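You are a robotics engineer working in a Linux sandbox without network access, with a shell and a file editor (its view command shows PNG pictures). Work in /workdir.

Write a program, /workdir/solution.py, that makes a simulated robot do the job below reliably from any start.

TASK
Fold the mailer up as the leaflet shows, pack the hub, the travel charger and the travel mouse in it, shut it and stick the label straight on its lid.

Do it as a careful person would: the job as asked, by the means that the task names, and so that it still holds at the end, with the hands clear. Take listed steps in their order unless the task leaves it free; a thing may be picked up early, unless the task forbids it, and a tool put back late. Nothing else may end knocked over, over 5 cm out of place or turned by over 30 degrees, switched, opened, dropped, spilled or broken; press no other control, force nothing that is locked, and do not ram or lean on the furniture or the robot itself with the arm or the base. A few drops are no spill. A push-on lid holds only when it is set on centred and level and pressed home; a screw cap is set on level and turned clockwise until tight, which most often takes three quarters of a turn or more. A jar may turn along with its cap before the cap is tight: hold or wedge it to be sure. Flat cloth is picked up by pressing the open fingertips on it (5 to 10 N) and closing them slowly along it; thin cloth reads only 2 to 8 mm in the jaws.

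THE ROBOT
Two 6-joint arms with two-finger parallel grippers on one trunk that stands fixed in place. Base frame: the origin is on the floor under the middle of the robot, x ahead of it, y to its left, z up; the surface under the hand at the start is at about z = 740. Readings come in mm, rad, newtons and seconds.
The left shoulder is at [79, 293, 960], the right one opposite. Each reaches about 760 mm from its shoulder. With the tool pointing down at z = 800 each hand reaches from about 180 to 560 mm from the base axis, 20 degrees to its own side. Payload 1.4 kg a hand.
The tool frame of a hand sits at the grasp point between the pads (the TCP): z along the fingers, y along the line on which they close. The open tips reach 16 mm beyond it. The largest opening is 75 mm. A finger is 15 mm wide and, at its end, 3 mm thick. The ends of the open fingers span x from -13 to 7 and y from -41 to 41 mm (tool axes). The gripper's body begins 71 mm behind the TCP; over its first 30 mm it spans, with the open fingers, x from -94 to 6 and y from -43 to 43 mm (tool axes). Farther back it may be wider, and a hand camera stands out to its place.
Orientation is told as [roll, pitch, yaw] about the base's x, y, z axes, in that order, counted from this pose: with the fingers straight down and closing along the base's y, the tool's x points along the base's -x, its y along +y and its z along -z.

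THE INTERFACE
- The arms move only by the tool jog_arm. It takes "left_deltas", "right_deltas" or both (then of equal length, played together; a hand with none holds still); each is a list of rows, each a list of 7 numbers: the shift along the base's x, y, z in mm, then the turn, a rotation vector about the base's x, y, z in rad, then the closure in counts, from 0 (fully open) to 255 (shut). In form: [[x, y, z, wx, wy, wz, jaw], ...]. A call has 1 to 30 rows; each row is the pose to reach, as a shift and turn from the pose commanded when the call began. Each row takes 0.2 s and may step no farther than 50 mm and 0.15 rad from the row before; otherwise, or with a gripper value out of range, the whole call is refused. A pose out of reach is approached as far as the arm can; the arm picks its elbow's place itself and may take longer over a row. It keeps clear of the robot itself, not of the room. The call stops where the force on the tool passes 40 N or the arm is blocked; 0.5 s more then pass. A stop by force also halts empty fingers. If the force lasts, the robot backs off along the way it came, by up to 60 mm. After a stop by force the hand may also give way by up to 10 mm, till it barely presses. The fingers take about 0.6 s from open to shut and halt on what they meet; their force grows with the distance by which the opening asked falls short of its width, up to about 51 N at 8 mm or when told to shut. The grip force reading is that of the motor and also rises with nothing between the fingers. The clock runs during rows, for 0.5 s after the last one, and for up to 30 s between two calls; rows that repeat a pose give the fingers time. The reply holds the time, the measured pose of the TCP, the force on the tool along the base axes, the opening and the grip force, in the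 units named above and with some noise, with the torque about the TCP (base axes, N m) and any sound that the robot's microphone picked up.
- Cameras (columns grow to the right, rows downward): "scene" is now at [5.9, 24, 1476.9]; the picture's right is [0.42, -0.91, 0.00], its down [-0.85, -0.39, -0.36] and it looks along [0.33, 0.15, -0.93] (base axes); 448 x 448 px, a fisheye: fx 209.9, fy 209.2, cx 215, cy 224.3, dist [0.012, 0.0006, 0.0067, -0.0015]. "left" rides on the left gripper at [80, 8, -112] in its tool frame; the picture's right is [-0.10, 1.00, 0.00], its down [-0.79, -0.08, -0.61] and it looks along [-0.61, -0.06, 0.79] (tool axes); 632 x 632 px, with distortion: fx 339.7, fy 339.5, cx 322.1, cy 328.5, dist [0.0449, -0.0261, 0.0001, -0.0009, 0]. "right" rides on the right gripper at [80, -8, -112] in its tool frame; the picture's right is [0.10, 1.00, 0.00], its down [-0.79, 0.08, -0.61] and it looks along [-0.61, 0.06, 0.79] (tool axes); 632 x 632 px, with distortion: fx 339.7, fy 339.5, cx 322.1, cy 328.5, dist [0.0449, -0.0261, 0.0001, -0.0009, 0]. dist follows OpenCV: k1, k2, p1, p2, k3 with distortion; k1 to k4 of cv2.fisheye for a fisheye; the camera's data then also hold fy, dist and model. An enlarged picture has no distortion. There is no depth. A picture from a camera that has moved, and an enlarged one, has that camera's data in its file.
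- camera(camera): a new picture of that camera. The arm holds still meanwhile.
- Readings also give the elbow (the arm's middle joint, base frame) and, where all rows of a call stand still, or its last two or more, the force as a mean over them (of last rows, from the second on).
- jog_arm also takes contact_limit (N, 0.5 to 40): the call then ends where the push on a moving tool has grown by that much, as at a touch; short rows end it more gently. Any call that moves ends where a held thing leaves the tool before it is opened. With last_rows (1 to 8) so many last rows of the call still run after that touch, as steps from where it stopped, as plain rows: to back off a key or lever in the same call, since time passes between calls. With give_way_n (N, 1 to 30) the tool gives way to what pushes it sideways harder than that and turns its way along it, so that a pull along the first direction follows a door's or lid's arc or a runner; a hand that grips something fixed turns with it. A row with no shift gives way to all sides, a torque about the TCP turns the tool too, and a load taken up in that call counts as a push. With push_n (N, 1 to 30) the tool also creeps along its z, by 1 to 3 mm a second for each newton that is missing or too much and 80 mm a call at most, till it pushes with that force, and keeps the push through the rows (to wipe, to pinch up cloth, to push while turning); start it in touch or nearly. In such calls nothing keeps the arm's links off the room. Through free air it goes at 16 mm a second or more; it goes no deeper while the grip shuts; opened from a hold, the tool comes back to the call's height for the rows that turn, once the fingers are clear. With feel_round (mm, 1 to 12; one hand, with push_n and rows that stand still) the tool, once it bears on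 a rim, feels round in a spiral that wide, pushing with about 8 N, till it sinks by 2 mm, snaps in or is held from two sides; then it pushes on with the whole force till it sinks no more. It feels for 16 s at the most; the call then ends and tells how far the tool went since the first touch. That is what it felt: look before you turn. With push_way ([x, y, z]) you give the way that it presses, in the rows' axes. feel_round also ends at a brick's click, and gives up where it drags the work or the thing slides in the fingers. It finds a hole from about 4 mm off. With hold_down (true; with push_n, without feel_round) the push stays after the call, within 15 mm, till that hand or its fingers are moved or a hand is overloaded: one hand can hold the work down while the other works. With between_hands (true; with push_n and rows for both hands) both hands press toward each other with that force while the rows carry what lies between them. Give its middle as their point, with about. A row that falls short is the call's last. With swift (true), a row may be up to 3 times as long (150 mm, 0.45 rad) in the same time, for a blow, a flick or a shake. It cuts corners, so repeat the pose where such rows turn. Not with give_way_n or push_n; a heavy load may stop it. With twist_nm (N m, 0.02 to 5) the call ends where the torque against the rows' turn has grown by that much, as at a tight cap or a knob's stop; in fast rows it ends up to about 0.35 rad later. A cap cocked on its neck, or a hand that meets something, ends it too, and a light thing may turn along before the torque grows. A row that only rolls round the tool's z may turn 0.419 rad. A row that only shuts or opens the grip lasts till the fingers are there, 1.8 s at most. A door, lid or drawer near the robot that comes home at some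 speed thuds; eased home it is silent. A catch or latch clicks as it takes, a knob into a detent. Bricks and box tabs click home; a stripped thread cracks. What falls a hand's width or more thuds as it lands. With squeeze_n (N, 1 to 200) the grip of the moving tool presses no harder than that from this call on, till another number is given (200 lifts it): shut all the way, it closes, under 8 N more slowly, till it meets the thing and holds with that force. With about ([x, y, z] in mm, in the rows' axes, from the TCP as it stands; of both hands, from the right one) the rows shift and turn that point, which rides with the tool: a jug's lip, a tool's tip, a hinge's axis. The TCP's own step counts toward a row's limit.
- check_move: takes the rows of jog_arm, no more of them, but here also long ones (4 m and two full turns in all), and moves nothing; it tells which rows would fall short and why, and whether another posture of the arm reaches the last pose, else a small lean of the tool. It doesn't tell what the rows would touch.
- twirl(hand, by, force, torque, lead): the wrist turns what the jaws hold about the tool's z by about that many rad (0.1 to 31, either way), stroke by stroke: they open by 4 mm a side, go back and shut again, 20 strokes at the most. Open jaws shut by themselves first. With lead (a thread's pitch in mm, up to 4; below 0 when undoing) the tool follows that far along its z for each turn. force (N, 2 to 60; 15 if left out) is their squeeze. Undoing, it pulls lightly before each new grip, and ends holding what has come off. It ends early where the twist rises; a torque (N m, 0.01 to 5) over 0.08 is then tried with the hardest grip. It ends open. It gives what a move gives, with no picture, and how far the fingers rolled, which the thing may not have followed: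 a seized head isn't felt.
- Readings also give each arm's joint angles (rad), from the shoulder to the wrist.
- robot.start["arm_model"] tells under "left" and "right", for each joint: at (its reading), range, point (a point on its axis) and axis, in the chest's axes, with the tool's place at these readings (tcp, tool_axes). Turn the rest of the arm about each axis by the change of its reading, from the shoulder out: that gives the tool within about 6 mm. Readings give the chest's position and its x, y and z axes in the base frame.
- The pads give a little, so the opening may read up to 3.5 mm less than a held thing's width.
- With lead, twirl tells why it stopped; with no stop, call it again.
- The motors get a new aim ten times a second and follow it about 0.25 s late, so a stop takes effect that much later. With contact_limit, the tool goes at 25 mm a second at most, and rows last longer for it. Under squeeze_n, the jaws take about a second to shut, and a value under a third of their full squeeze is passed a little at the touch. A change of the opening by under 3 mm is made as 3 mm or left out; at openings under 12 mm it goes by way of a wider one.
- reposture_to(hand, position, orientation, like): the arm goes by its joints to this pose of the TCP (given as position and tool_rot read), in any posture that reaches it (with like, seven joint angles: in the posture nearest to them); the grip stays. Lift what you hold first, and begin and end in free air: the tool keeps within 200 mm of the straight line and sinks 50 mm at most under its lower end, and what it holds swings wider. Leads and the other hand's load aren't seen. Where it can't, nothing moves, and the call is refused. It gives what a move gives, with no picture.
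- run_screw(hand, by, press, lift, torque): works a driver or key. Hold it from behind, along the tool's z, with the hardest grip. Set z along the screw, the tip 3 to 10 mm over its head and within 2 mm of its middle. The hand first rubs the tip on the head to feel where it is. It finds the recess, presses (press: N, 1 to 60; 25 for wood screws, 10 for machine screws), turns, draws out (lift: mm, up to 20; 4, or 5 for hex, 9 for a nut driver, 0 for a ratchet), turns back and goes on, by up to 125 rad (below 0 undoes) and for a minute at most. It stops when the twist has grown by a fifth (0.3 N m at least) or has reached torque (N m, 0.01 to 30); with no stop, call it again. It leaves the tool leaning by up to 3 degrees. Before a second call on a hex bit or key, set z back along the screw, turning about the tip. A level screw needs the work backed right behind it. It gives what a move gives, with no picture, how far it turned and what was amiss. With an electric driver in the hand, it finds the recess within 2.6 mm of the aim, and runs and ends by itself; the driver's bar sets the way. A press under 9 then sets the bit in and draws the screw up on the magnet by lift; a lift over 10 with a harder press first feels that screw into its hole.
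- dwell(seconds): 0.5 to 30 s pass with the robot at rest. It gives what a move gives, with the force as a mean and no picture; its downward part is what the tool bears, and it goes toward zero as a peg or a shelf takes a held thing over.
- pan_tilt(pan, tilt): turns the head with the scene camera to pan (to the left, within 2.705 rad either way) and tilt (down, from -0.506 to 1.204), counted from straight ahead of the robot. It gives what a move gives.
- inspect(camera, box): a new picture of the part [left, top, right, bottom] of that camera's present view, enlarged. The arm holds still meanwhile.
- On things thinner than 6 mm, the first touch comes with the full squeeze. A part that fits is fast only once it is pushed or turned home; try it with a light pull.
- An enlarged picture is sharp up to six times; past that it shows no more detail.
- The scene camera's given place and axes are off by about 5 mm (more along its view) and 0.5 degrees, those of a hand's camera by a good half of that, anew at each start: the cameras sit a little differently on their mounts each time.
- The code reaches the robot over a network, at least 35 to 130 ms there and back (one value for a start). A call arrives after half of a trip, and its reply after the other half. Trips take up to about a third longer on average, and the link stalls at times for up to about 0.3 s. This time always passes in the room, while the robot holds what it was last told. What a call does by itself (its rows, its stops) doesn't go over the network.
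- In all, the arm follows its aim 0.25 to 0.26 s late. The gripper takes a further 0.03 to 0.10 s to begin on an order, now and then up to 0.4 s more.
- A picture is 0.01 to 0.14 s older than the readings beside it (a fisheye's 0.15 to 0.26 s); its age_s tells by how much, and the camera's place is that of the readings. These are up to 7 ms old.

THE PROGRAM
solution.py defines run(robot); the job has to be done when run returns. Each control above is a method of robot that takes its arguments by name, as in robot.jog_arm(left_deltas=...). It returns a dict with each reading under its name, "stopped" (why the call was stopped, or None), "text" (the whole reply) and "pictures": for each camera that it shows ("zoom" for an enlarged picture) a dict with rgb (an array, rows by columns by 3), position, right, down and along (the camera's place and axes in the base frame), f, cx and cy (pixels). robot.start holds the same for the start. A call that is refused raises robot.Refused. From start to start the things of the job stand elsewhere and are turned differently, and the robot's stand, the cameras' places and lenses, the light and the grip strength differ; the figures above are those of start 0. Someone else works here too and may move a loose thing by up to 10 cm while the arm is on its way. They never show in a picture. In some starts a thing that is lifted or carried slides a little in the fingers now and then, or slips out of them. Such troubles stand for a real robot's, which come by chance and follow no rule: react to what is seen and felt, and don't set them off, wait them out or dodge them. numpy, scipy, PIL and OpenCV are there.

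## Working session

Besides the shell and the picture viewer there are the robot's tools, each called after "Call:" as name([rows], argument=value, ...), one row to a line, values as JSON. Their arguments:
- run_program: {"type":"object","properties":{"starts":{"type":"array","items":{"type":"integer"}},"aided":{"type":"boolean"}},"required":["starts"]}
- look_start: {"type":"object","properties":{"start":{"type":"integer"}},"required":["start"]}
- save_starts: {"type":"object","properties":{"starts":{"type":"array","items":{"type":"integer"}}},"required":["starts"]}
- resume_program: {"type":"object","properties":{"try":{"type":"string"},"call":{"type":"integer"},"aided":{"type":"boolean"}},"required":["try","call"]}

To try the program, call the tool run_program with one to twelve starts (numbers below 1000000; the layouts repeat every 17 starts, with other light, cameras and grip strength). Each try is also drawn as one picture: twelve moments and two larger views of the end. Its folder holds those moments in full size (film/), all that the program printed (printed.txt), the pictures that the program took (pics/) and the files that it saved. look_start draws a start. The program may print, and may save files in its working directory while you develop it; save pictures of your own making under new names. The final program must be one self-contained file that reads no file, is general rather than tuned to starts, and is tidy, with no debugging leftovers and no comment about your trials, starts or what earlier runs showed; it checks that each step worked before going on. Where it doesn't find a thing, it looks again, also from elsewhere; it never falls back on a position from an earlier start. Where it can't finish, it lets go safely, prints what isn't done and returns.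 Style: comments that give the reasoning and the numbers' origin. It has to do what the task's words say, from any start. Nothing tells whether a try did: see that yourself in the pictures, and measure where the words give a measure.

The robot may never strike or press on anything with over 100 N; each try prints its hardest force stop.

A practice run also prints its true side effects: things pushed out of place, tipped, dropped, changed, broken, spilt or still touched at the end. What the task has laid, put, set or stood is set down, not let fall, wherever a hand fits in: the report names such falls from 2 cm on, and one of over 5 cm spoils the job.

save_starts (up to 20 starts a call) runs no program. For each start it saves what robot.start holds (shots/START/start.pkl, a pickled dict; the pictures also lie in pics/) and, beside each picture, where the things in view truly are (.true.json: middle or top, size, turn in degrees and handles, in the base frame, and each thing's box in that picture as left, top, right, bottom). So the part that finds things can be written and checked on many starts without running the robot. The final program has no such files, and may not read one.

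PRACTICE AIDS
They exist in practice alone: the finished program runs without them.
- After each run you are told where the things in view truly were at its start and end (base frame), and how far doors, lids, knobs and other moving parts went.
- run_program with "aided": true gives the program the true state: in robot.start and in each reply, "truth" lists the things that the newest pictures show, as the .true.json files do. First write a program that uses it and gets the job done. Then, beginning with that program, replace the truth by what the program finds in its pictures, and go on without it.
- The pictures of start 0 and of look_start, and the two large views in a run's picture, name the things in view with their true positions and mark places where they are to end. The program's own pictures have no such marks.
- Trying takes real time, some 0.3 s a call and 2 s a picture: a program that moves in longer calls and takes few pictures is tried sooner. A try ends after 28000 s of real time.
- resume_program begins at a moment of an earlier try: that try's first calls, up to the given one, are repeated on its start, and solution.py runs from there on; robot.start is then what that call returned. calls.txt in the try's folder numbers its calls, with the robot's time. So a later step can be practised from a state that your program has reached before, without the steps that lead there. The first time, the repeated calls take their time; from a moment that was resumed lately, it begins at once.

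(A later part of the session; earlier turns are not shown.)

```bash
cd /workdir && cat src/d_blank.py src/d_sight.py
```

```text
# ---------------------------------------------------------------- the flat blank as a gauge
# The blank's outline is large, flat and known, so a picture of it tells where the camera was.

CELL = 4.0                          # the table is mapped in cells of this size, over the arms' reach
MAP_X, MAP_Y = np.arange(120, 800, CELL), np.arange(-680, 600, CELL)
# Logarithms of red/blue and red/green of the brown card, over those of the grey table.
CARD_TINT = np.array([0.52, 0.20])
# The corner of each open fingertip that is topmost in the hand camera's picture.
FINGER_ENDS = np.array([[5.5, -39.7, -0.3], [5.5, 39.7, -0.3]])


def grid(xs, ys, z):
    x, y = np.meshgrid(xs, ys, indexing="ij")
    return np.stack([x, y, np.full(x.shape, z)], -1)


def tints(logs):
    return np.stack([logs[..., 0] - logs[..., 2], logs[..., 0] - logs[..., 1]], -1)


def spot_blank(picture):
    """(x, y, heading) of the blank to a cell and a few degrees, and how much of it was seen."""
    tint = tints(picture.sample(picture.logs(), grid(MAP_X, MAP_Y, TABLE_Z)))
    middle = tint[(MAP_X > 320) & (MAP_X < 680)][:, abs(MAP_Y + 50) < 450].reshape(-1, 2)
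    tint -= np.nanpercentile(middle, 35, axis=0)
    card = (np.linalg.norm((tint - CARD_TINT) / [0.28, 0.10], axis=-1) < 1).astype(np.float32)
    reach = int(310 / CELL)
    card = cv2.copyMakeBorder(card, reach, reach, reach, reach, cv2.BORDER_CONSTANT)
    best = (0.0, None)
    for heading in range(-180, 180, 3):
        corners = OUTLINE @ about(UP, heading)[:2, :2].T / CELL + reach
        shape = cv2.fillPoly(np.zeros((2 * reach + 1,) * 2, np.float32), [corners[:, ::-1].round().astype(np.int32)], 1)
        # Card just outside the outline counts against a place.
        score = cv2.matchTemplate(card, (2 * shape - cv2.dilate(shape, np.ones((9, 9)))) / shape.sum(), cv2.TM_CCORR)
        i, j = np.unravel_index(score.argmax(), score.shape)
        if score[i, j] > best[0]:
            best = (score[i, j], np.array([MAP_X[i], MAP_Y[j], heading]))
    return best[1], best[0]


def find_outline(picture, logs, camera, reach):
    """Outline points of the blank, the pixels within reach where brown turns to grey, and the normals."""
    points, normals = edge_points(OUTLINE, 6.0)
    # Of a cut edge that faces the camera it is the lower rim that borders on the table.
    points[:, 2] = np.where(np.sum((camera[:3, 3] - points) * normals, 1) > 0, 0, CARD)
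    at = picture.pixels(points, camera)
    along = picture.pixels(points + np.cross(UP, normals), camera) - at
    across = unit(np.c_[-along[:, 1], along[:, 0]])
    steps = np.arange(-reach - 4, reach + 4.1, 0.5)
    lines = np.moveaxis(at[:, None] + across[:, None] * steps[:, None], -1, 0)[::-1]
    brown = map_coordinates(logs[..., 0] - logs[..., 2], lines, order=1, cval=np.nan)
    light = map_coordinates(logs[..., 1], lines, order=1)
    kernel = -np.arange(-8, 9) * np.exp(-np.arange(-8, 9) ** 2 / 12.5)
    drop = np.nan_to_num(sliding_window_view(brown, 17, 1) @ (kernel / kernel[:8].sum()))
    drop[light[:, 16:] < light[:, :-16] - 0.35] = 0         # that is the edge of a dark finger
    rows, top = np.arange(len(at)), drop.argmax(1).clip(1, drop.shape[1] - 2)
    before, peak, after = (drop[rows, top + k] for k in (-1, 0, 1))
    fine = 0.5 * (before - after) / (before - 2 * peak + after - 1e-9)
    good = (peak > 0.15) & (abs(fine) <= 0.6) & (before > 0) & (after > 0)
    # In the logarithms a blurred edge lies 0.3 pixels inside the card.
    found = at + across * (steps[top + 8] + fine / 2 + 0.3)[:, None]
    return points[good], found[good], across[good]


def fit_outline(picture, camera_for, spread, reaches):
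    """Fit the numbers that camera_for turns into the camera's pose in the blank's frame.

    Returns them with the covariance of that pose, or None if the outline wasn't found."""
    logs, spread = picture.logs(), np.asarray(spread, float)
    numbers = np.zeros(len(spread))
    for reach in reaches:
        points, found, across = find_outline(picture, logs, camera_for(numbers), reach)
        if len(points) < 70:                                # of some 250
            return None

        def misses(camera):
            return np.sum((picture.pixels(points, camera) - found) * across, 1)
        numbers = least_squares(lambda x: np.r_[misses(camera_for(x)), x / spread * reach ** 2 / 200], numbers,
                                loss="cauchy", f_scale=reach / 5, x_scale=spread, ftol=1e-4).x
    camera = camera_for(numbers)
    if np.median(abs(misses(camera))) > 0.6:
        return None
    slopes = np.array([(misses(camera @ nudge(step)) - misses(camera)) / 1e-4 for step in 1e-4 * np.eye(6)])
    return numbers, np.linalg.inv(slopes @ slopes.T) * 0.5 ** 2


def finger_end(picture, near):
    """The pixel at the top of the dark fingertip near the given one; None against a dark ground."""
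    zoom, half = 4, 16
    left, top = int(near[0]) - half, int(near[1]) - half
    patch = picture.rgb[top:top + 2 * half + 8, left:left + 2 * half].mean(-1)
    patch = cv2.resize(patch, None, fx=zoom, fy=zoom, interpolation=cv2.INTER_CUBIC)
    dark, light = np.percentile(patch[-8 * zoom:], 10), np.percentile(patch, 60)
    if light < 1.6 * dark:
        return None
    _, blobs, stats, _ = cv2.connectedComponentsWithStats((patch < (dark + light) / 2).astype(np.uint8))
    finger = 1 + stats[1:, cv2.CC_STAT_AREA].argmax()
    row = stats[finger, cv2.CC_STAT_TOP]
    columns = np.nonzero(blobs[row:row + 3 * zoom] == finger)[1]
    return np.array([left + (columns.mean() + 0.5) / zoom, top + row / zoom]) - 0.5 if row else None


def sight_blank(arm, picture, blank):
    """Learn about an arm's errors from its camera's picture of the blank, which lies at a known pose."""
    ends = [finger_end(picture, near) for near in picture.pixels(FINGER_ENDS, arm.camera_seat())]
    if all(end is not None for end in ends):
        arm.finger_ends.append(ends)
    guess = invert(blank) @ picture.frame
    # At first the camera may be off by 8 degrees, which is 48 pixels.
    reaches = (50, 40, 30, 20, 10, 5, 3, 3) if len(arm.sightings) < 3 else (20, 10, 5, 3, 3)
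    fit = fit_outline(picture, lambda x: guess @ nudge(x), [10, 10, 10, 0.08, 0.08, 0.08], reaches)
    if fit is None:
        return
    # The model of the arm is itself good to 0.3 mm and a thousandth of a rad.
    weights = np.linalg.cholesky(np.linalg.inv(fit[1] + np.diag([0.3] * 3 + [0.001] * 3) ** 2)).T
    arm.sightings.append((arm.joints - arm.slack, invert(blank @ guess @ nudge(fit[0])), weights))

    def misses(errors):
        seat, out = arm.camera_seat(errors), [(errors - USUAL) / SPREAD]
        for joints, into_camera, weight in arm.sightings:
            off = into_camera @ arm.tip_at(joints, errors) @ seat
            out.append(weight @ np.r_[off[:3, 3], off[2, 1], off[0, 2], off[1, 0]])
        if arm.finger_ends:
            out.append((picture.pixels(FINGER_ENDS, seat) - np.median(arm.finger_ends, 0)).ravel() / 0.3)
        return np.concatenate(out)
    arm.errors = least_squares(misses, arm.errors, loss="soft_l1", f_scale=2, x_scale=SPREAD, ftol=1e-3).x



# ---------------------------------------------------------------- the things on the table

# Length, width, heights of the rim that faces the camera and of the far one, and how square the
# outline is (2 would be an ellipse); then light and the two tints over those of the table.
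LOOKS = {
    "hub": (105, 34, 2, 17, 50, (-0.03, -0.08, -0.03)),
    "travel charger": (64, 44, 2, 19, 50, (0.35, -0.04, -0.02)),
    "travel mouse": (95, 55, 10, 10, 2.5, (-0.70, -0.48, -0.18)),
    "label": (91, 102, 75, 75, 50, (0.44, -0.04, -0.02))}
# Length, width and height of a thing that has fallen and stands on a narrow face.
ON_EDGE = {"hub": [(105, 17, 34)], "travel charger": [(64, 22, 44), (44, 22, 64)], "travel mouse": []}
FEEDER = rectangle(-46, 98, -60, 60)        # with the label on it, from the label's middle
GOODS = ("hub", "travel charger", "travel mouse")
GOODS_HEIGHT = 23.0
LOW, TALL = 45.0, 82.0              # heights allowed for a small thing that has to stay, and for a large one
SURE, LIKELY = 0.35, 0.22           # a thing in plain view has a likeness of 0.4 to 0.7
HAND_LENIENCE = 1.6                 # a hand shades what its camera sees, so colours vary this much more


def looks(name):
    """How a thing looks lying flat, and then on each of its narrow faces."""
    return [LOOKS[name]] + [(length, width, 2, height - 2, *LOOKS[name][4:]) for length, width, height in ON_EDGE[name]]


def footprint(name, place, margin=0.0):
    x, y = np.array(LOOKS[name][:2]) / 2 + margin
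    return placed(place, rectangle(-x, x, -y, y))


def colours(picture, blur=0.8):
    logs = picture.logs(blur)
    return np.dstack([logs[..., 1], tints(logs)])


def disc(radius):
    return cv2.getStructuringElement(cv2.MORPH_ELLIPSE, (2 * int(radius / CELL) + 1,) * 2)


def cells(points):
    """The indices of the table's map for points."""
    at = ((np.asarray(points)[..., :2] - [MAP_X[0], MAP_Y[0]]) / CELL).round().astype(int)
    return tuple(np.moveaxis(at.clip(0, [len(MAP_X) - 1, len(MAP_Y) - 1]), -1, 0))


def patch(corners):
    """The cells of the map within a polygon."""
    return cv2.fillPoly(np.zeros((len(MAP_X), len(MAP_Y)), np.uint8), [np.int32(np.c_[cells(corners)[::-1]])], 1)


def placed(places, points):
    """Points (x, y) of a thing, for each of many places (x, y, heading) of it."""
    places = np.asarray(places, float)[..., None, :]
    x, y, c, s = *np.transpose(points)[:2], cos(places[..., 2]), sin(places[..., 2])
    return np.stack([places[..., 0] + c * x - s * y, places[..., 1] + s * x + c * y], -1)


def likeness(picture, image, look, spread, places, probe):
    """From 0 to 1 for each place: has it the thing's colour, with a step within probe mm of all four sides?"""
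    length, width, low, high, power, colour = look

    def at(points, z):
        flat = placed(places, points)
        return np.nan_to_num(picture.sample(image, np.dstack([flat, TABLE_Z + z + 0 * flat[..., 0]])), nan=9)
    t = np.linspace(-0.8, 0.8, 8)
    bulge = (1 - abs(t) ** power) ** (1 / power)
    rim = np.r_[np.c_[bulge, t], np.c_[-bulge, t], np.c_[t, bulge], np.c_[t, -bulge]] * [length / 2, width / 2]
    out = np.repeat([(1, 0), (-1, 0), (0, 1), (0, -1)], 8, 0)
    facing = np.sum((picture.frame[:2, 3] - placed(places, rim)) * placed(places * [0, 0, 1], out), -1) > 0
    outmost, sides = np.where(facing, low, high), 0
    for z, share in ((outmost, 0.6), (high, 0.4)):
        step = (at(rim + probe * out, z) - at(rim - probe * out, z)).clip(-1, 1)
        step /= np.linalg.norm(step, axis=-1, keepdims=True) + (0.3 if low > 50 else 0.12)
        # Along a true side the steps are alike, so they are averaged with their signs.
        sides += share * np.linalg.norm(step.reshape(-1, 8, 4, 3).mean(2), axis=-1)
    inside = at(np.r_[0.35 * rim[::4], 0.75 * rim[1::3]], high)
    off = np.sum(((inside - colour) / spread) ** 2, -1)
    near, far = at(rim + 10 * out, outmost), at(rim + 16 * out, outmost)
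    # Behind the label lies the black top of its feeder; round the goods the ground is plain.
    setting = far[:, :8, 0] < -0.5 if low > 50 else np.linalg.norm(near - far, axis=-1) < 0.2
    return sides.prod(1) ** 0.125 * np.exp(-off ** 2).mean(1) * setting.mean(1)


def find_thing(picture, ground, look, spots, lenience=1.0):
    """The best likeness of a thing at or near the spots (x, y) in a picture, and its place."""
    image = (colours(picture) - ground).astype(np.float32)
    spread = lenience * ([0.3, 0.15, 0.07] + np.abs(look[5]) / 4)
    # Only spots of its colour are tried, and only those with an edge in every direction.
    rough = cv2.morphologyEx(image[..., 0], cv2.MORPH_GRADIENT, np.ones((5, 5)))
    tops = np.c_[spots, np.full(len(spots), TABLE_Z + look[3])][:, None]
    tops = tops[np.all(abs(picture.sample(cv2.blur(image, (9, 9)), tops)[:, 0] - look[5]) < spread, -1)]
    rays = np.arange(12, look[0] * 0.75, 2)[:, None] * [[[cos(a), sin(a), 0]] for a in range(0, 360, 60)]
    edged = picture.sample(rough, tops[:, None] + rays).max(-1) > 0.05
    spots = tops[edged.sum(1) >= 5, 0, :2]
    best = (0.0, None)
    if not len(spots):
        return best
    places = np.array([np.c_[spots, np.full(len(spots), heading)] for heading in range(-90, 90, 9)])
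    scores = np.concatenate([likeness(picture, image, look, spread, row, 4.0) for row in places])
    around = np.mgrid[-2:3, -2:3, -2:3].reshape(3, -1).T
    for place in places.reshape(-1, 3)[np.argsort(-scores)[:4]]:
        for step, probe in ((2.5, 2.5), (1.0, 1.5), (0.4, 1.2)):
            scores = likeness(picture, image, look, spread, place + step * around, probe)
            place = place + step * around[scores.argmax()]
        if scores.max() > best[0]:
            best = (scores.max(), place)
    return best


def map_table(pictures, blank):
    """The colour of the table, and the cells in which it is bare all the way to the blank."""
    points = grid(MAP_X, MAP_Y, TABLE_Z)
    layers = np.full(points.shape[:2] + (4,), np.nan, np.float32)
    for picture in pictures:
        image = colours(picture, 1.5)
        rough = cv2.morphologyEx(image[..., 0], cv2.MORPH_GRADIENT, np.ones((5, 5)))
        seen = picture.sample(np.dstack([image, rough]), points)
        layers = np.where(np.isnan(seen[..., :1]), layers, seen)
    ring = cv2.dilate(blank, disc(40)) > cv2.dilate(blank, disc(12))
    ground = np.nanmedian(layers[ring, :3], 0)
    plain = (layers[..., 3] < 0.09) & np.all(abs(layers[..., :3] - ground) < [0.6, 0.14, 0.07], -1)
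    _, parts = cv2.connectedComponents(cv2.morphologyEx(np.uint8(plain), cv2.MORPH_OPEN, disc(8)), connectivity=4)
    bare = np.isin(parts, parts[ring]) & (parts > 0)
    return ground, bare.astype(np.uint8)


def find_edge(picture):
    """The x of the table's front edge from a hand's camera over it: the floor beyond is darker."""
    xs, y = np.arange(130, picture.frame[0, 3] + 10), picture.frame[1, 3]
    blue = picture.sample(picture.logs(), grid(xs, np.arange(y - 200, y + 200, 2.0), TABLE_Z))[..., 2]
    rise = np.nan_to_num(blue[2:] - blue[:-2]).clip(-0.4, 0.4).mean(1)
    return xs[rise.argmax() + 1] if rise.max() > 0.06 else None


# ---------------------------------------------------------------- the mailer as it is folded

def arm_balls(arm):
    """Balls (middle, radius) that cover an arm with its hand."""
    joints, tip = arm.chain(arm.joints)[1], arm.tip
    balls = [(middle, 50) for i in (1, 2, 3) for middle in np.linspace(joints[i], joints[i + 1], 6)]
    return balls + [(carry(tip, ball[:3]), ball[3]) for ball in [
        (-44, 0, -190, 45), (-44, 0, -140, 45), (-44, 0, -90, 55), (87, 0, -139, 25), (40, 0, -135, 15)]]


def table_colour(picture, corners):
    """The table's colour in a picture, from along a polygon that lies mostly on it."""
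    around = np.concatenate(np.linspace(corners, np.roll(corners, 1, 0), 8))
    seen = picture.sample(colours(picture), np.c_[around, np.full(len(around), TABLE_Z)])
    seen = seen[seen[:, 0] > np.nanpercentile(seen[:, 0], 80) - 0.4]        # without the dark fingers
    return np.r_[np.median(seen[:, 0]), np.percentile(seen[:, 1:], 30, axis=0)]


def brownness(picture, ground, edge=None, arms=()):
    """1 where a picture shows card, -1 where it doesn't, and 0 where an arm or a dark finger may hide some."""
    image = colours(picture, 0.6) - ground
    share = image[..., 1:] @ CARD_TINT / (CARD_TINT @ CARD_TINT)
    # A bluish sheen can turn the upright lid grey, but leaves it darker than the table, and more red than green.
    light, _, red = cv2.split(cv2.GaussianBlur(image, (0, 0), 1.0))
    share = np.where(light < -0.2, np.maximum(share, np.minimum(red / CARD_TINT[1], 0.4)), share)
    # Card seen at a grazing angle keeps only 0.4 of its tint, so an edge lies at half of what is near.
    half = np.clip(cv2.blur(cv2.dilate(share, np.ones((7, 7))), (5, 5)) / 2, 0.2, 0.5)
    brown = np.where(share > 2.5, -1, np.clip(2 * share / half - 2, -1, 1))     # beyond 2.5 it is orange
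    hidden = cv2.dilate(((image[..., 0] < -0.75) & (share < 0.1)).astype(np.uint8), np.ones((5, 5)))
    for middle, radius in (ball for arm in arms for ball in arm_balls(arm)):
        depth = carry(invert(picture.frame), middle)[2]
        cv2.circle(hidden, picture.pixels(middle).astype(int).tolist(), int(picture.data["f"] * radius / depth), 1, -1)
    if edge:
        # The room's floor beyond the table's edge is brownish too, and the robot's plate hides all up to x = 190.
        beyond = np.c_[rectangle(50, max(edge + 3, 190), -600, 600), [TABLE_Z] * 4]
        cv2.fillConvexPoly(hidden, np.int32(picture.pixels(beyond)), 1)
    return np.where(hidden, 0, brown).astype(np.float32)


def silhouette(picture, place, folds):
    frames = panel_frames(on_table(*place), folds)
    shape = np.zeros(picture.rgb.shape[:2], np.uint8)
    for name, (_, _, _, corners) in PANELS.items():
        slab = np.c_[np.r_[corners, corners], np.repeat([0, CARD], len(corners))]
        hull = cv2.convexHull(np.int32(16 * picture.pixels(carry(frames[name], slab))))
        cv2.fillConvexPoly(shape, hull, 1, shift=4)
    return shape


def fit_mailer(picture, brown, place, folds, loose):
    """The place, and the angles of the loose panels, with which the mailer's silhouette covers the brown.

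    Also returns the share of it that does."""
    def state(x):
        turned = {name: folds.get(name, 0) + by for name, by in zip(loose, x[3:])}
        return place + x[:3] * [1, 1, 0.4], {**folds, **turned}

    def score(x):
        # A panel whose angle doesn't show keeps the one expected.
        return brown[silhouette(picture, *state(x)) > 0].sum() - 2 * abs(x[3:]).sum()
    ways = np.eye(3 + len(loose))
    x = climb(score, np.r_[ways, -np.diff(ways[3:], axis=0)])       # next panels may turn against each other
    covered = brown[silhouette(picture, *state(x)) > 0]
    return *state(x), np.sum(covered > 0) / max(np.sum(covered != 0), 0.3 * len(covered), 1)
```

```bash
cd /workdir && cat src/e_bench.py src/i_job.py; cat dev/build.py
```

```text
# ---------------------------------------------------------------- looking round

# (yaw, lean, toward) of the right hand for its pictures of the blank; the left one mirrors them.
# They span the postures in which the hands then work.
GAUGE_VIEWS = [(20, 10, 40), (-45, 20, 40), (-20, 35, 90), (45, 40, 80), (95, 30, 100), (135, 15, 60),
               (80, 30, 10), (10, 35, 0)]


def mirrored(side, yaw, lean=0.0, toward=0.0):
    """Axes given for the right hand, for the hand of either side."""
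    return hand(-side * yaw, lean, -side * toward)


class Bench(Rig):
    """Gauging the arms, and keeping track of what lies where."""

    def __init__(self, robot):
        super().__init__(robot)
        self.place = None               # x, y and heading of the mailer
        self.folds = {}                 # the angle of each of its panels
        self.things = {}                # x, y and heading of the goods and of the label
        self.ground = None              # the table's colour to the head camera
        self.edge = None                # x of its front edge
        self.spots = None               # the places on it where goods can lie, and where the label can
        self.heights = None             # map of what stands on it and has to stay

    @property
    def box(self):
        return on_table(*self.place)

    def park(self, *arms):
        self.rise(*arms)
        self.play({arm: arm.swing(PARKED, FULL_OPENING) for arm in arms})

    def rise(self, *arms, height=100.0):
        """Lift hands over the things on the table; those that are far out come nearer as they rise."""
        plans = {}
        for arm in arms:
            lack, way = TABLE_Z + height - arm.aim[2, 3], (arm.points[0] - arm.aim[:3, 3]) * [1, 1, 0]
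            for nearer in (0, 0.4, 1) if lack > 5 else ():
                target = pose(lack * (UP + nearer * unit(way))) @ arm.aim
                if arm.solve(target, arm.goal)[1] < 1:
                    plans[arm] = arm.along([target], 180)
                    break
        if plans:
            self.play(plans)

    def overview(self):
        return self.look(grid(MAP_X[[15, -1]], MAP_Y[[15, -5]], TABLE_Z))

    def look_at_blank(self):
        return self.look(carry(self.box, np.c_[OUTLINE * 1.1, np.zeros(len(OUTLINE))]))

    def gauge_head(self):
        """Find the blank, and correct the head camera's height and tilt so that it lies flat on the table."""
        self.place, seen = spot_blank(self.overview())
        if seen < 0.6:
            return False
        picture = self.look_at_blank()

        def head(x):
            return pose(picture.told[:3, 3] + x[3] * UP, turn([x[4], x[5], 0]) @ picture.told[:3, :3])
        fit = fit_outline(picture, lambda x: invert(on_table(*(self.place + x[:3]))) @ head(x),
                          [20, 20, 5, 8, 0.01, 0.01], (14, 8, 4, 3, 3))
        if fit is not None:
            self.place, self.head.frame = self.place + fit[0][:3], head(fit[0])
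        return fit is not None

    def find_blank(self):
        """Measure where the flat blank lies now, and return how far that is from where it was."""
        before = self.place
        for anew in (False, True, True):
            if anew:
                self.park(*self.arms.values())
                place, seen = spot_blank(self.overview())
                self.place = place if seen > 0.4 else before
            picture = self.look_at_blank()
            fit = fit_outline(picture, lambda x: invert(on_table(*(self.place + x))) @ picture.frame,
                              [30, 30, 10], (20, 12, 6, 3, 3))
            if fit is not None:
                self.place = self.place + fit[0]
                return np.linalg.norm(shift(before, self.place) * [1, 1, 3])
        raise Stuck("the blank can't be found")

    def show_blank(self, arm):
        """Show the blank to a hand's camera from several sides."""
        middle = carry(self.box, [50, 0, 0])
        for view in GAUGE_VIEWS:
            axes = mirrored(arm.side, *view)
            # The fingers leave the picture free around 20 degrees off the tool's axis.
            sight = axes @ [-sin(20), 0, cos(20)]
            place = middle - 320 * sight - axes @ arm.camera_seat()[:3, 3]
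            place = np.clip(place, [230, -300, TABLE_Z + 130], [520, 300, TABLE_Z + 220])
            home = np.r_[arm.points[0, :2] + [250, -arm.side * 150], place[2]]
            for share in (0, 0.25, 0.5, 0.75):
                joints = arm.posture(pose(place + share * (home - place), axes))
                if joints is not None and arm.leeway(joints) > 0.01:
                    plan = arm.swing(joints, FULL_OPENING)
                    self.play({arm: plan + plan[-1:] * 3})
                    sight_blank(arm, self.look_from(arm), self.box)
                    break

    def gauge(self):
        """Find the blank, and with it the errors of the head camera and of both arms."""
        for arm in self.arms.values():
            self.anchor(arm)
        self.park(*self.arms.values())
        for tilt in (1.1, 1.0, 1.2):
            self.aim_head(tilt=tilt)
            if self.gauge_head():
                break
        else:
            raise Stuck("the blank can't be found")
        for arm in self.arms.values():
            for _ in range(3):
                arm.sightings, arm.errors = [], USUAL.copy()
                self.show_blank(arm)
                self.park(arm)
                # If the blank was moved meanwhile, the pictures don't belong together.
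                if self.find_blank() < 2 and len(arm.sightings) >= 6:
                    break
            else:
                raise Stuck(f"the {arm.name} arm can't be gauged")

    def measure_edge(self):
        """The robot's own plate hides a near edge from the head, so the hand that will work there looks."""
        arm = self.arms[RIGHT]
        for y in (-150, -280, -400, -30):       # an overhanging blank can hide 450 mm of it
            self.edge = find_edge(self.look_down(arm, [330, y, 130], 80))
            if self.edge is not None:
                return self.park(arm)
        raise Stuck("the table's edge can't be found")

    def tiles(self):
        """Enlarged pictures from the head that together show the table within the arms' reach."""
        return [self.look(grid([x - 150, x + 150], [y - 170, y + 170], TABLE_Z))
                for x in (330, 600) for y in (390, 130, -130, -420)]

    def views(self, tiles=None):
        """Ever new sets of (picture, the table's colour in it, lenience), each with the likeness that will do."""
        # Parked arms hide the table's ends, so they then swing farther out or in.
        for swung, enough in ((0.0, SURE), (-0.6, SURE), (0.4, LIKELY)):
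            if swung or not tiles:
                self.rise(*self.arms.values())
                self.play({arm: arm.swing(PARKED + [swung, 0, 0, 0, 0, 0]) for arm in self.arms.values()})
                tiles = self.tiles()
            yield [(tile, self.ground, 1.0) for tile in tiles], enough
        # What the lid or the feeder hides from the head, a hand sees from above.
        pictures = []
        for arm in self.arms.values():
            pictures += [self.look_down(arm, [x, arm.side * y, 200]) for x, y in [(300, 420), (400, 330), (300, 240)]]
            self.park(arm)
        yield [(picture, table_colour(picture, picture.frame[:2, 3] + rectangle(50, 200, -150, 150)), HAND_LENIENCE)
               for picture in pictures], SURE

    def look_down(self, arm, place, yaw=0.0):
        """A picture from a hand that stands still at a place over the table."""
        plan = arm.swing(arm.posture(pose(TABLE_Z * UP + place, hand(yaw, 10))), FULL_OPENING)
        self.play({arm: plan + plan[-1:] * 3})
        return self.look_from(arm)

    def seek(self, name, tiles=None):
        """Find a thing anywhere on the table but where the others lie."""
        best, spots = (0.0, None), self.spots[name == "label"]
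        for other, place in self.things.items():
            if other != name:
                spots = spots[np.linalg.norm(spots - place[:2], axis=1) > (70 if other == "label" else 30)]
        for views, enough in self.views(tiles):
            finds = [find_thing(picture, ground, LOOKS[name], spots, lenience) for picture, ground, lenience in views]
            best = max(best, *finds, key=lambda found: found[0])
            if best[0] > enough:
                self.things[name] = best[1]
                trace(self, "seek", name, best)
                return
        raise Stuck(f"the {name} can't be found")

    def chart(self):
        """Find the label and the goods, and map what else stands on the table."""
        pictures, free = self.tiles(), patch(placed(self.place, OUTLINE))
        self.ground, bare = map_table(pictures, free)
        free |= bare
        free[(MAP_X > self.edge) & (MAP_X < 200)] = 1       # there the robot's plate hides the table
        points = grid(MAP_X, MAP_Y, TABLE_Z)[..., :2]
        reach = np.min([np.linalg.norm(points - arm.points[0, :2], axis=-1) for arm in self.arms.values()], 0)
        # Goods have mostly table round them, unlike the drawings on the leaflet and the print on the label.
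        ring = disc(76) - np.pad(disc(60), 4)
        around = cv2.filter2D(np.float32(free), -1, ring / ring.sum())
        self.spots = points[(around > 0.45) & (reach < 640)], points[reach < 680]
        for name in ("label",) + GOODS[::-1]:
            self.seek(name, pictures)
        eye = self.head.frame[:3, 3]
        for name in GOODS:
            foot = footprint(name, self.things[name], 8)
            hidden = eye[:2] + (foot - eye[:2]) * (1 + GOODS_HEIGHT / (eye[2] - TABLE_Z))
            free |= patch(foot) | patch(hidden)
        free[MAP_X < self.edge + 12] = 1
        fixed = cv2.morphologyEx(1 - free, cv2.MORPH_OPEN, disc(12))
        _, parts, stats, _ = cv2.connectedComponentsWithStats(fixed)
        small = stats[parts, cv2.CC_STAT_AREA] * CELL ** 2 < 100 ** 2
        feeder = patch(placed(self.things["label"], FEEDER))
        self.heights = np.maximum(fixed * np.where(small, LOW, TALL), TALL * feeder)

    def heights_but(self, name=None):
        """The map of heights with the goods in it but one, a little widened."""
        heights = self.heights
        for other in set(GOODS) & set(self.things) - {name}:
            heights = np.maximum(heights, (GOODS_HEIGHT + 5) * patch(footprint(other, self.things[other])))
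        return cv2.dilate(heights, disc(4))

    def locate(self):
        """Look for the mailer in the shape that it has by now; returns how far it has moved."""
        if not self.folds:
            return self.find_blank()
        if "front" not in self.folds:
            # Still nearly flat, it is sought all over the table: begun far off, a fit may settle on it turned round.
            before, (place, seen) = self.place, spot_blank(self.overview())
            self.place = place if seen > 0.5 else before
            self.survey("floor", "back")
            return np.linalg.norm(shift(before, self.place) * [1, 1, 2])
        if self.folds["back"] < 75:
            return self.survey(*(name for name in ("floor", "back") if name in self.folds))
        unlatched = [side for side in SIDES if 0 < self.folds.get(("inner", side), 0) < 90]
        return self.survey("lid", *((name, side) for side in unlatched for name in ("outer", "rim")))

    def survey(self, *loose):
        """Measure the mailer's place, and the angles of the panels named; returns how far it has moved."""
        before, folds = self.place, self.folds
        for margin in (40, 160, 40, 40):
            frames = panel_frames(self.box, folds)
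            corners = np.vstack([carry(frames[name], np.pad(PANELS[name][3], ((0, 0), (0, 1)))) for name in PANELS])
            picture = self.look(np.r_[corners + [margin, margin, 0], corners - [margin, margin, 0]])
            brown = brownness(picture, self.ground, self.edge, self.arms.values())
            last, (self.place, self.folds, covered) = self.place, fit_mailer(picture, brown, self.place, folds, loose)
            trace(self, "survey", picture, loose, covered)
            # The label covers a third of what is seen of the shut box.
            if margin < 100 and covered > 0.55 and np.linalg.norm(shift(last, self.place) * [1, 1, 3]) < 25:
                return np.linalg.norm(shift(before, self.place) * [1, 1, 2])
        raise Stuck("the mailer isn't to be seen as it should be")
# ---------------------------------------------------------------- the job

# Where the mailer lies for each part of the work.
Stations = namedtuple("Stations", "opening walls first_side second_side rest")


class Job(Labeller):
    """The steps in their order."""

    def __init__(self, robot):
        super().__init__(robot)
        self.stations = None
        self.prise_side = None          # the hand that opens the blank
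        self.wall_side = None           # the hand that raises the front and back walls
        self.first = None               # the side wall that is folded first

    def look_round(self):
        self.gauge()
        trace(self, "gauged")
        self.measure_edge()
        self.chart()

    def plan(self):
        """Choose a place for each step, and the hands that work in it. Returns the points that the hands pass."""
        # Each step is planned with the grip by which the mailer is then taken to the next one's place.
        def walls(side, first):
            return lambda job: (job.raise_walls(side), job.grip_back(job.arms[-first], job.place))

        def first_side(first):
            return lambda job: (job.first_side(first, job.place), job.grip_front(job.arms[first], job.place))

        def second_side(job):
            job.second_side(-self.first, job.place)
            job.grip_front(job.arms[RIGHT], job.place)

        def lid(job):
            job.fold_flaps(job.place)
            job.tuck_in()
        brink = np.array([(max(self.edge + FLOOR_X - OVERHANG, NEAREST), y, 0) for y in range(-150, 131, 10)])
        ways = {side: self.station(lambda job: job.prise(side), OUTLINE, self.place, brink) for side in (RIGHT, LEFT)}
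        # Under the plate, each mm more of lever that a hand can get counts much.
        self.prise_side = min(ways, key=lambda side: ways[side].cost - 40 * self.lever(self.arms[-side])[0])
        choices = [ways[self.prise_side]]
        ways = {(side, first): self.station(walls(side, first), OUTLINE, choices[0].place)
                for side in SIDES for first in SIDES}
        sides = {first: min((RIGHT, LEFT), key=lambda side: ways[side, first].cost) for first in SIDES}
        then = {first: self.station(first_side(first), WALLS_SHAPE, ways[sides[first], first].place) for first in SIDES}
        self.first = min(SIDES, key=lambda first: ways[sides[first], first].cost + then[first].cost)
        self.wall_side = sides[self.first]
        choices += [ways[self.wall_side, self.first], then[self.first]]
        for step in (second_side, lid):
            choices.append(self.station(step, BOX_SHAPE, choices[-1].place))
        trace(self, "note", self.wall_side, self.first, *((np.round(c.cost), c.place) for c in choices))
        self.expect(all(choice.cost < np.inf for choice in choices), "there is no room to fold the mailer")
        self.stations = Stations(*(choice.place for choice in choices))
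        return np.vstack([choice.points for choice in choices])

    def make_room(self):
        """Put aside the goods that lie where the hands or the mailer will pass."""
        points, needed = self.plan(), np.zeros_like(patch(OUTLINE))
        needed[cells(points[points[:, 2] < TABLE_Z + GOODS_HEIGHT + 15])] = 1
        flat = [self.place, *self.route(self.place, self.stations.opening), self.stations.walls]
        for way, shape in ((flat, OUTLINE), (self.stations[1:], WALLS_SHAPE)):
            for start, goal in zip(way, way[1:]):
                for place in np.linspace(start, start + shift(start, goal), 8):
                    needed |= patch(placed(place, shape))
        for name in GOODS[::-1]:
            self.set_aside(name, cv2.dilate(needed, disc(16)))
        self.park(*self.arms.values())
        self.find_blank()

    def open_blank(self):
        """Give the back crease a first bend, so that pressing on one half of the blank lifts the other."""
        self.slide(self.stations.opening, [6, 12, 3])
        self.prise(self.prise_side)
        self.park(*self.arms.values())
        self.locate()

    def stand_walls(self):
        if "front" not in self.folds:
            self.slide(self.stations.walls, [8, 10, 3])
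        self.raise_walls(self.wall_side)

    def steps(self):
        return [
            ("finding the things", self.look_round),
            ("making room", self.make_room),
            ("opening the blank", self.open_blank),
            ("the front and back walls", self.stand_walls),
            ("the first side wall", lambda: self.first_side(self.first, self.stations.first_side)),
            ("the second side wall", lambda: self.second_side(-self.first, self.stations.second_side)),
            ("moving the tray", lambda: self.move_tray(RIGHT, self.stations.rest)),
            *((f"packing the {name}", lambda name=name: self.pack(name, self.stations.rest)) for name in GOODS),
            ("the lid's flaps", lambda: self.fold_flaps(self.stations.rest)),
            ("shutting the lid", lambda: self.shut(self.stations.rest)),
            ("the label", self.stick_label)]


def run(robot):
    job = Job(robot)
    steps = job.steps()
    for done, (_, step) in enumerate(steps):
        try:
            job.insist(step)
        except (Stuck, robot.Refused) as trouble:
            with suppress(Stuck, robot.Refused):
                job.withdraw()
            print(f"Stopped, as {trouble}. Not done: {', '.join(name for name, _ in steps[done:])}.")
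            return
    print("The mailer is folded, packed, shut and labelled.")
"""src/*.py -> one self-contained file (argv[1], default solution.py)"""
import glob,re,sys,ast
parts=[open(f).read().strip('\n') for f in sorted(glob.glob('/workdir/src/*.py'))]
s='\n\n\n'.join(parts)+'\n'
s=re.sub(r'^ *trace\(.*\n','',s,flags=re.M)
assert 'trace' not in s and 'truth' not in s
tree=ast.parse(s)
out=sys.argv[1] if len(sys.argv)>1 else '/workdir/solution.py'
open(out,'w').write(s)
long=[i+1 for i,l in enumerate(s.split('\n')) if len(l)>120]
names=[n.name for n in ast.walk(tree) if isinstance(n,(ast.FunctionDef,ast.ClassDef))]+[t.id for n in tree.body if isinstance(n,ast.Assign) for t in ast.walk(n) if isinstance(t,ast.Name) and isinstance(t.ctx,ast.Store)]+[a.asname or a.name for n in tree.body if isinstance(n,(ast.Import,ast.ImportFrom)) for a in n.names]
unused=[n for n in set(names) if len(re.findall(r'\b'+n+r'\b',s))<2]
for f in ast.walk(tree):
    if isinstance(f,ast.FunctionDef):
        st={n.id for n in ast.walk(f) if isinstance(n,ast.Name) and isinstance(n.ctx,ast.Store)}|{a.arg for a in f.args.args};ld={n.id for n in ast.walk(f) if isinstance(n,ast.Name) and isinstance(n.ctx,ast.Load)}
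        unused+=[f.name+'.'+n for n in st-ld-{'_','self'}]
print(out,s.count('\n'),'lines;',len(long),'long;','unused:',unused)
```

```bash
cd /workdir && cat src/e_move.py
```

```text
# ---------------------------------------------------------------- moving the mailer about

MIDDLE = np.array([[45.0, 0.0]])    # of the smallest circle round the flat blank
# Where a fingertip may press to drag the blank; the first 16 stay low when its back crease is bent.
DRAG_POINTS = np.array([(x, side * y) for x, y in [
    (30, 185), (-30, 185), (30, 130), (-30, 130), (-85, 122), (-85, 40), (0, 60), (85, 122), (180, 110), (245, 55),
    (170, 30)] for side in SIDES])
# What a thing is dragged by: points, their height, the hands' twists off the line from their shoulders, their least
# lean and hardest push. On the shut box the hands are near each other, so they lean apart, or the wrists would meet.
Handle = namedtuple("Handle", "points top twists lean push")
FLAT_BLANK = Handle(DRAG_POINTS, CARD, (30, 65), 0, 13)
BENT_BLANK = Handle(DRAG_POINTS[:16], CARD, (30, 65), 0, 13)
SHUT_BOX = Handle(np.array([(0, 80), (0, -80)]), LID_Z, (-35,), 15, 10)
GOODS_TOP = Handle(np.zeros((1, 2)), GOODS_HEIGHT - 3, (0, 30, -30, 65, -65), 0, 10)
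# Lines along a hand's edges, in its own frame: x from and to, y with shut fingers, z, and the share
# of the opening that adds to y. Fingers first, then their rail, the motors and the camera.
HAND_POINTS = np.array([(x, side * y, z, side * share) for side in SIDES for x0, x1, y, z, share in [
    (-5, 6, 3, 0, 0.5), (-30, 6, 10, -26, 0.5), (-52, 6, 19, -47, 0.5), (-93, 6, 24, -66, 0.5),
    (-93, 6, 24, -82, 0.5), (-82, -3, 43, -82, 0), (-82, -3, 43, -102, 0), (-82, -3, 15, -102, 0),
    (-92, -14, 24, -135, 0), (-78, -10, 28, -168, 0), (-78, -10, 28, -200, 0), (-78, -10, 28, -235, 0),
    (72, 102, 20, -124, 0), (72, 102, 20, -154, 0)] for x in np.linspace(x0, x1, 2 + (x1 - x0) // 25)])
WALLS_SHAPE = np.array(rectangle(-65, 75, -223, 223), float)    # what the mailer covers with two walls up
BOX_SHAPE = np.array(rectangle(-60, 85, -140, 140), float)      # and with all four
USUAL_PLACE = np.array([355.0, -10.0, 0.0])     # of the mailer: both hands have the most play round it
OVERHANG = 18.0                     # of the floor at the table's edge, to tip the blank; it would fall at 110
COLUMN = 84.0                       # the radius of the robot's column, which the overhanging blank may meet
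NEAREST = COLUMN + FLOOR_X + WALL + 6       # of the flat blank
STATIONS = np.mgrid[325:426:10, -150:131:10, -25:11:5].reshape(3, -1).T.astype(float)    # what both can reach
# A place for a step, with its cost and the points through which the hands then pass.
Choice = namedtuple("Choice", "cost place points")


def hand_points(tip, opening):
    return carry(tip, HAND_POINTS[:, :3] + opening * np.outer(HAND_POINTS[:, 3], [0, 1, 0]))


def off_plate(tcp, opening):
    """How far a hand keeps from the plate that carries the arms. The robot judges that by the pose it reads."""
    x, _, z = hand_points(tcp @ TIP, opening).T
    return np.max([x - 158, z - 855, 790 - z], 0).min()


def distances(taken):
    """For each cell of the map how far it is from the cells taken; negative within them."""
    outside, inside = (cv2.distanceTransform(np.uint8(part), cv2.DIST_L2, 5) for part in (taken == 0, taken > 0))
    return CELL * np.minimum(outside - inside, 500)


def hindrance(arm, target, opening, heights):
    """How many points of a hand would meet something at a pose; infinite if the arm can't take it."""
    joints, points = arm.posture(target), hand_points(target, opening)
    if joints is None or arm.leeway(joints) < 0.04 or off_plate(arm.chain(joints)[0], opening) < 12:
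        return np.inf
    return np.sum(points[:, 2] - TABLE_Z < heights[cells(points)] - 1)


def drag_pushes(way, handle):
    """The force of a fingertip at each pose of the way along which it drags the mailer."""
    onward = unit(np.gradient([at[:3, 3] for at in way], axis=0))
    # A fingertip that goes ahead of its wrist digs in by itself. One that trails it has to press harder,
    # as the joints' friction may take up 7 N.
    trails = [direction @ at[:3, :3] @ WRIST for direction, at in zip(onward, way)]
    onward[0] = 0                       # from then on the table's friction takes 3 N at least
    return 3 * onward - np.outer(np.interp(trails, [-20, 20], [8, handle.push]), UP)


class Mover(Bench):
    """Moving the hands round the mailer, choosing places for it and dragging it there."""

    def in_room(self, vectors):
        """Shifts or forces that are given along the mailer's axes, along the robot's."""
        return np.asarray(vectors, float) @ self.box[:3, :3].T

    def spot(self, place, axes, point=(0, 0, 0)):
        """The pose of a hand that has a point of its own at a place; place and axes in the mailer's frame."""
        return self.box @ pose(np.asarray(place, float) - axes @ point, axes)

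    def lag(self, arm):
        """What a hand lacks to its aim, in the mailer's frame."""
        return (arm.aim - arm.tip)[:3, 3] @ self.box[:3, :3]

    def travel(self, targets):
        """Swing hands {arm: (pose, opening)} through the air to poses that are high over the table."""
        self.rise(*targets)
        postures = {arm: arm.posture(target) for arm, (target, _) in targets.items()}
        if any(joints is None for joints in postures.values()):
            raise Stuck("a place is out of reach")
        self.play({arm: arm.swing(joints, targets[arm][1]) for arm, joints in postures.items()})

    def stand_by(self, *arms):
        """Beside the mailer the hands hide little of it, and can turn any way."""
        self.travel({arm: (self.beside(arm), arm.opening) for arm in arms})

    def beside(self, arm):
        return pose([max(self.place[0] - 45, 300), self.place[1] + arm.side * 210, TABLE_Z + 110],
                    mirrored(arm.side, 0, 25, 90))

    def hop(self, targets, height=70.0):
        """Bring hands {arm: (pose, opening)} to poses by way of a height over the table."""
        plans = {}
        for arm, (target, opening) in targets.items():
            ends = [pose([0, 0, max(0, TABLE_Z + height - end[2, 3])]) @ end for end in (arm.aim, target)]
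            plans[arm] = arm.along([*ends, target], 180, opening=[arm.opening, opening, opening])
        self.play(plans)
        self.settle(*targets)

    def hold(self, arm, place, axes, force=22.0, height=70.0):
        """Pin the card to the table under the shut fingers, so that friction holds it against half that force."""
        target = self.spot([*place, CARD], axes)
        self.hop({arm: (pose(20 * UP) @ target, 0)}, height)
        self.move(arm, [target, target], 40, [(0, 0, 0), -force * UP])

    def unhold(self, *arms):
        self.play({arm: arm.along([arm.tip, pose(30 * UP) @ arm.tip], 80) for arm in arms})

    def withdraw(self):
        """Let go of whatever the hands touch, draw them out the way that their fingers point, and park them."""
        for arm in self.arms.values():
            with suppress(Stuck):
                if arm.laden:           # goods are set down first
                    self.move(arm, [pose((TABLE_Z + 4 - arm.tip[2, 3]) * UP) @ arm.tip], 25, contact_limit=8)
            with suppress(Stuck):
                self.move(arm, [arm.tip] * 3, opening=min(arm.gap + 14, FULL_OPENING), squeeze_n=200)
                self.move(arm, [arm.aim @ pose([0, 0, -50])])
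        self.park(*self.arms.values())

    def insist(self, step, tries=4):
        """Do a step; where it goes wrong, let go, see how the mailer lies, and begin it again."""
        for _ in range(tries - 1):
            try:
                return step()
            except Stuck as trouble:
                print(f"Trying again, as {trouble}.")
                trace(self, "trouble", trouble, *self.arms.values())
            with suppress(Stuck):
                self.withdraw()
                if self.ground is not None:
                    self.locate()
        return step()

    def rehearse(self, step, place):
        """Go through step(job) in the mind, with the mailer at a place.

        Returns a cost for coming near a joint's limit or the robot's plate, the points that the
        hands pass, and the moments {side: (joints, push, opening)} of the whole step."""
        twin, moves, moments = copy.copy(self), [], []
        twin.place, twin.arms = np.array(place), {side: copy.copy(arm) for side, arm in self.arms.items()}
        for arm in twin.arms.values():
            arm.give = 0.0              # that is kept for when the mailer lies a little off the place

        def play(plans, **_):
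            for i in range(max(len(plan) for plan in plans.values())):
                for arm in (arm for arm in plans if i < len(plans[arm])):
                    moves.append((arm, *plans[arm][i]))
                    arm.joints, arm.push, arm.opening = plans[arm][i]
                    arm.goal = arm.joints
                moments.append({side: (arm.goal, arm.push, arm.opening) for side, arm in twin.arms.items()})
            return "heard: click, click"
        twin.play = play
        twin.settle = twin.rest = twin.survey = twin.expect = twin.sight = lambda *_: True
        twin.slip = lambda *_: None
        try:
            twin.stand_by(*twin.arms.values())
            del moves[:], moments[:-1]
            step(twin)
        except Stuck:
            return np.inf, None, None
        leeway = min(arm.leeway(joints) for arm, joints, _, _ in moves)
        plate = min(off_plate(arm.asked(joints, push), opening) for arm, joints, push, opening in moves)
        points = np.concatenate([hand_points(arm.tip_at(joints), opening) for arm, joints, _, opening in moves])
        return 3000 * max(0, 0.05 - leeway) + 3 * max(0, 14 - plate) ** 2, points, moments

    def clashes(self, moments):
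        """In how many of the moments the robot would hold one arm off the other. Only it knows that, so it is asked."""
        steps = [{arm: (pose([0, -4 * side, 0]) @ arm.asked(*moment[side][:2]), moment[side][2])    # 8 mm to spare
                  for side, arm in self.arms.items()} for moment in moments[::2]]
        close, count = [step for step in steps if apart(*(to for to, _ in step.values()))[0] < 260], 0
        for i in range(0, len(close), 20):
            rows = {arm.name + "_deltas": [arm.row(*step[arm]) for step in steps[:1] + close[i:i + 20]]
                    for arm in self.arms.values()}
            short = re.search(r"row ([\d, ]+)\(.*other arm", self.robot.check_move(**rows)["text"])
            count += 2 * len(short[1].split(",")) if short else 0
        return count

    def station(self, step, shape, before, places=STATIONS):
        """Choose where the mailer, which covers a shape, is to lie for a step."""
        # Costs count as mm off the usual place. Having to move the mailer at all counts 50.
        cost = np.linalg.norm((places - USUAL_PLACE) * [1.5, 1, 3], axis=1)
        cost += 50 * np.any(places != before, 1)
        cost += 1e4 * (placed(places, PANELS["floor"][3])[..., 0].min(1) < self.edge - OVERHANG - 1)
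        for first in places[np.argsort(cost)]:
            if (points := self.rehearse(step, first)[1]) is not None:
                break
        else:
            return Choice(np.inf, before, None)
        # The hands take the same room round the mailer wherever it lies. They are to keep 14 mm off other things.
        points = np.unique(6 * np.round(carry(invert(on_table(*first)), points) / 6), axis=0)
        points = np.r_[points, edge_points(shape, 25)[0]]
        for height in (LOW, TALL):
            room, low = distances(self.heights >= height), points[points[:, 2] < height]
            cost += [12 * max(0, 14 - room[cells(placed(place, low))].min()) for place in places]
        best, guess = Choice(np.inf, before, None), np.zeros(len(places))
        for _ in range(200):
            i = np.argmin(cost + guess)
            if cost[i] + guess[i] >= best.cost:
                break
            lack, points, moments = self.rehearse(step, places[i])
            if cost[i] + lack < best.cost and (count := self.clashes(moments)):
                lack += 100 + 15 * count
            best = min(best, Choice(cost[i] + lack, places[i], points), key=lambda choice: choice.cost)
            # Places near a poor one are likely to be poor too.
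            guess = np.maximum(guess, min(lack, 200) * np.exp(-np.sum(((places - places[i]) / [15, 25, 8]) ** 2, 1)))
            guess[i] = np.inf
        return best

    def expect(self, worked, trouble):
        if not worked:
            raise Stuck(trouble)

    def route(self, start, goal):
        """Places, one drag apart, by which the flat blank gets to a goal without touching what has to stay."""
        room, turned = distances(self.heights), shift(start, goal)[2]
        rim = edge_points(OUTLINE, 40)[0][:, :2] - MIDDLE
        ends = placed([start, goal], MIDDLE)[:, 0]
        # A way leads by one stop, and the blank turns before it, at it or after it.
        stops = grid(np.arange(self.edge + 130, 500, 20), np.arange(-200, 201, 20), 0).reshape(-1, 3)[:, :2]
        ways = [np.c_[[ends[0], stop, stop, ends[1]], start[2] + turned * np.array([0, *shares, 1])]
                for stop in [ends[1], *stops] for shares in ((1, 1), (0.5, 0.5), (0, 0), (0, 1), (0.25, 0.75))]

        def cost(way):
            points = placed(np.linspace(way[:-1], way[1:], 10), rim)
            gaps = np.minimum(room[cells(points)], np.linalg.norm(points, axis=-1) - COLUMN).min(-1)
            lengths = np.linalg.norm(np.diff(way, axis=0) * [1, 1, 3], axis=1)
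            return lengths @ (1 + np.mean(np.maximum(0, 25 - gaps) ** 2, 0) / 40) + 30 * np.count_nonzero(lengths > 1)
        way, places = min(ways, key=cost), []
        for a, b in zip(way, way[1:]):
            count = int(np.ceil(max(abs(b - a) / [200, 200, 40]) - 0.02))
            places += [np.r_[placed(a + (b - a) * (i + 1) / count, -MIDDLE)[0], a[2] + (b - a)[2] * (i + 1) / count]
                       for i in range(count)]
        return places

    def meets_body(self, arm, way):
        """Whether the robot would hold an arm off its body on a way, or past its end, where a lagging hand is sent."""
        joints, rows, onward = arm.posture(way[0]), [], unit((way[-1] - way[0])[:3, 3])
        for target in way + [pose(far * onward) @ way[-1] for far in (8, 16)]:
            joints = arm.solve(target, joints)[0]
            rows.append(arm.row(arm.asked(joints, -8 * UP), 0))
        return "robot's body" in self.robot.check_move(**{arm.name + "_deltas": rows})["text"]

    def drag_way(self, arm, tracks, handle, other, heights):
        """The poses of a hand along the track farthest out on its side that it can follow, clear of the other's way."""
        tight = []
        for track in sorted(tracks, key=lambda track: -min(arm.side * track[:, 1])):
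            out = track - arm.points[0, :2]
            # Beyond 400 mm from its shoulder a hand has to lean outward; nearer, that would fold the arm up.
            leans = np.interp(np.linalg.norm(out, axis=1), [380, 620], [handle.lean, 45])
            for twist in handle.twists if track[:, 0].min() > self.edge + 12 else ():
                # Leant fingers stand on a corner, 6 mm from their middle.
                way = [pose([*point, TABLE_Z + handle.top + 6 * sin(lean)],
                            hand(bearing(out[3]) - arm.side * twist, lean, bearing(out[3])))
                       for point, lean in zip(track, leans)]
                tried = [way[0], way[3], way[5], pose(100 * UP) @ way[0], pose(30 * UP) @ way[5]]
                if (all(cdist(hand_points(a, 0), hand_points(b, 0)).min() > 35 for a, b in zip(way, other))
                        and not any(hindrance(arm, at, 0, heights) for at in tried)):
                    if not self.meets_body(arm, way):
                        return way
                    trace(self, "note", "tight", arm.name, track[0], track[5], twist)
                    tight.append(way)
        self.expect(tight, f"what is to be dragged is out of the {arm.name} hand's reach")
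        return tight[0]

    def haul(self, plans):
        """Play the plans of a drag three steps at a time, so that a fingertip that digs in is eased before it jams."""
        heard, eased = "", dict.fromkeys(plans, 0.0)
        for i in range(0, max(map(len, plans.values())), 3):
            for arm in plans:           # a drag reads up to 18 N; digging in makes more than twice as much of a push
                eased[arm] += max(0, arm.force[2] - 18) / 2
            heard += self.play({arm: [(joints, np.r_[push[:2], min(push[2] + eased[arm], -3)], opening)
                                      for joints, push, opening in plan[i:i + 3] or plan[-1:]]
                                for arm, plan in plans.items()})
        return heard

    def catch_up(self, ends):
        """Make up what the soft arms lag behind the places {arm: place} at which their drag is to end."""
        places = list(ends.values())
        line = unit((places[0] - places[-1]) * [1, 1, 0])
        for _ in range(6):
            lags = np.array([(end - arm.tip[:3, 3]) * [1, 1, 0] for arm, end in ends.items()])
            # Card doesn't stretch, so the part with which two hands would only strain against each other is left out.
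            lags -= np.outer((lags - lags.mean(0)) @ line, line)
            most = np.linalg.norm(lags, axis=1).max()
            # One row of 14 mm at a time, so that it ends as soon as the robot holds a hand off its body.
            steps = zip(ends, lags * 14 / max(most, 14))
            if most < 3 or "out of reach" in self.haul(
                    {arm: arm.along([pose(step) @ arm.aim], 80, arm.push) for arm, step in steps}):
                return

    def tow(self, arms, start, goal, handle, heights):
        """Drag something from one place to another under fingertips, which press on points of a handle."""
        tracks = placed(np.linspace(start, start + shift(start, goal), 6), handle.points)
        # A fingertip creeps over card by 2 mm and a seventh of its way, so it starts that much behind.
        tracks += (tracks - tracks.mean(0)) * (0.14 + 2 / (np.linalg.norm(tracks[5] - tracks[0], axis=1)[:, None] + 1))
        ways, way = {}, []
        for arm in arms:
            ways[arm] = way = self.drag_way(arm, tracks.swapaxes(0, 1), handle, way, heights)
        self.travel({arm: (pose(100 * UP) @ way[0], 0) for arm, way in ways.items()})
        self.hop({arm: (pose(25 * UP) @ way[0], 0) for arm, way in ways.items()})
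        pushes = {arm: drag_pushes(way, handle) for arm, way in ways.items()}
        self.play({arm: arm.along(way[:1] * 2, 50, [(0, 0, 0), pushes[arm][0]]) for arm, way in ways.items()})
        trace(self, "pressed", *ways)
        # The push is right only at the height where the finger was stopped.
        slips = {arm: arm.tip[:3, 3] - way[0][:3, 3] for arm, way in ways.items()}
        ways = {arm: pose(slips[arm] * UP) @ way for arm, way in ways.items()}
        with suppress(Stuck):           # a drag that ends early is seen by the caller's look
            self.haul({arm: arm.along(way[1:], 80, pushes[arm][1:]) for arm, way in ways.items()})
            self.catch_up({arm: way[-1][:3, 3] + slips[arm] for arm, way in ways.items()})
        trace(self, "towed", *ways)
        self.unhold(*ways)

    def drag(self, goal, handle):
        """Drag the mailer to a place with both hands."""
        self.tow(self.arms.values(), self.place, goal, handle, self.heights_but())
        self.place = np.array(goal, float)
        self.park(*self.arms.values())

    def slide(self, goal, near_enough):
        """Bring the blank to a place, looking after each drag where it has got to."""
        places = self.route(self.place, goal)
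        for _ in range(len(places) + 6):
            if len(places) <= 1 and np.all(abs(shift(self.place, goal)) < near_enough):
                return
            self.drag(places.pop(0) if places else goal, BENT_BLANK if self.folds else FLAT_BLANK)
            if self.locate() > 40:
                places = self.route(self.place, goal)
            trace(self, "dragged", self.place, goal)
        raise Stuck("the blank doesn't slide to its place")
```

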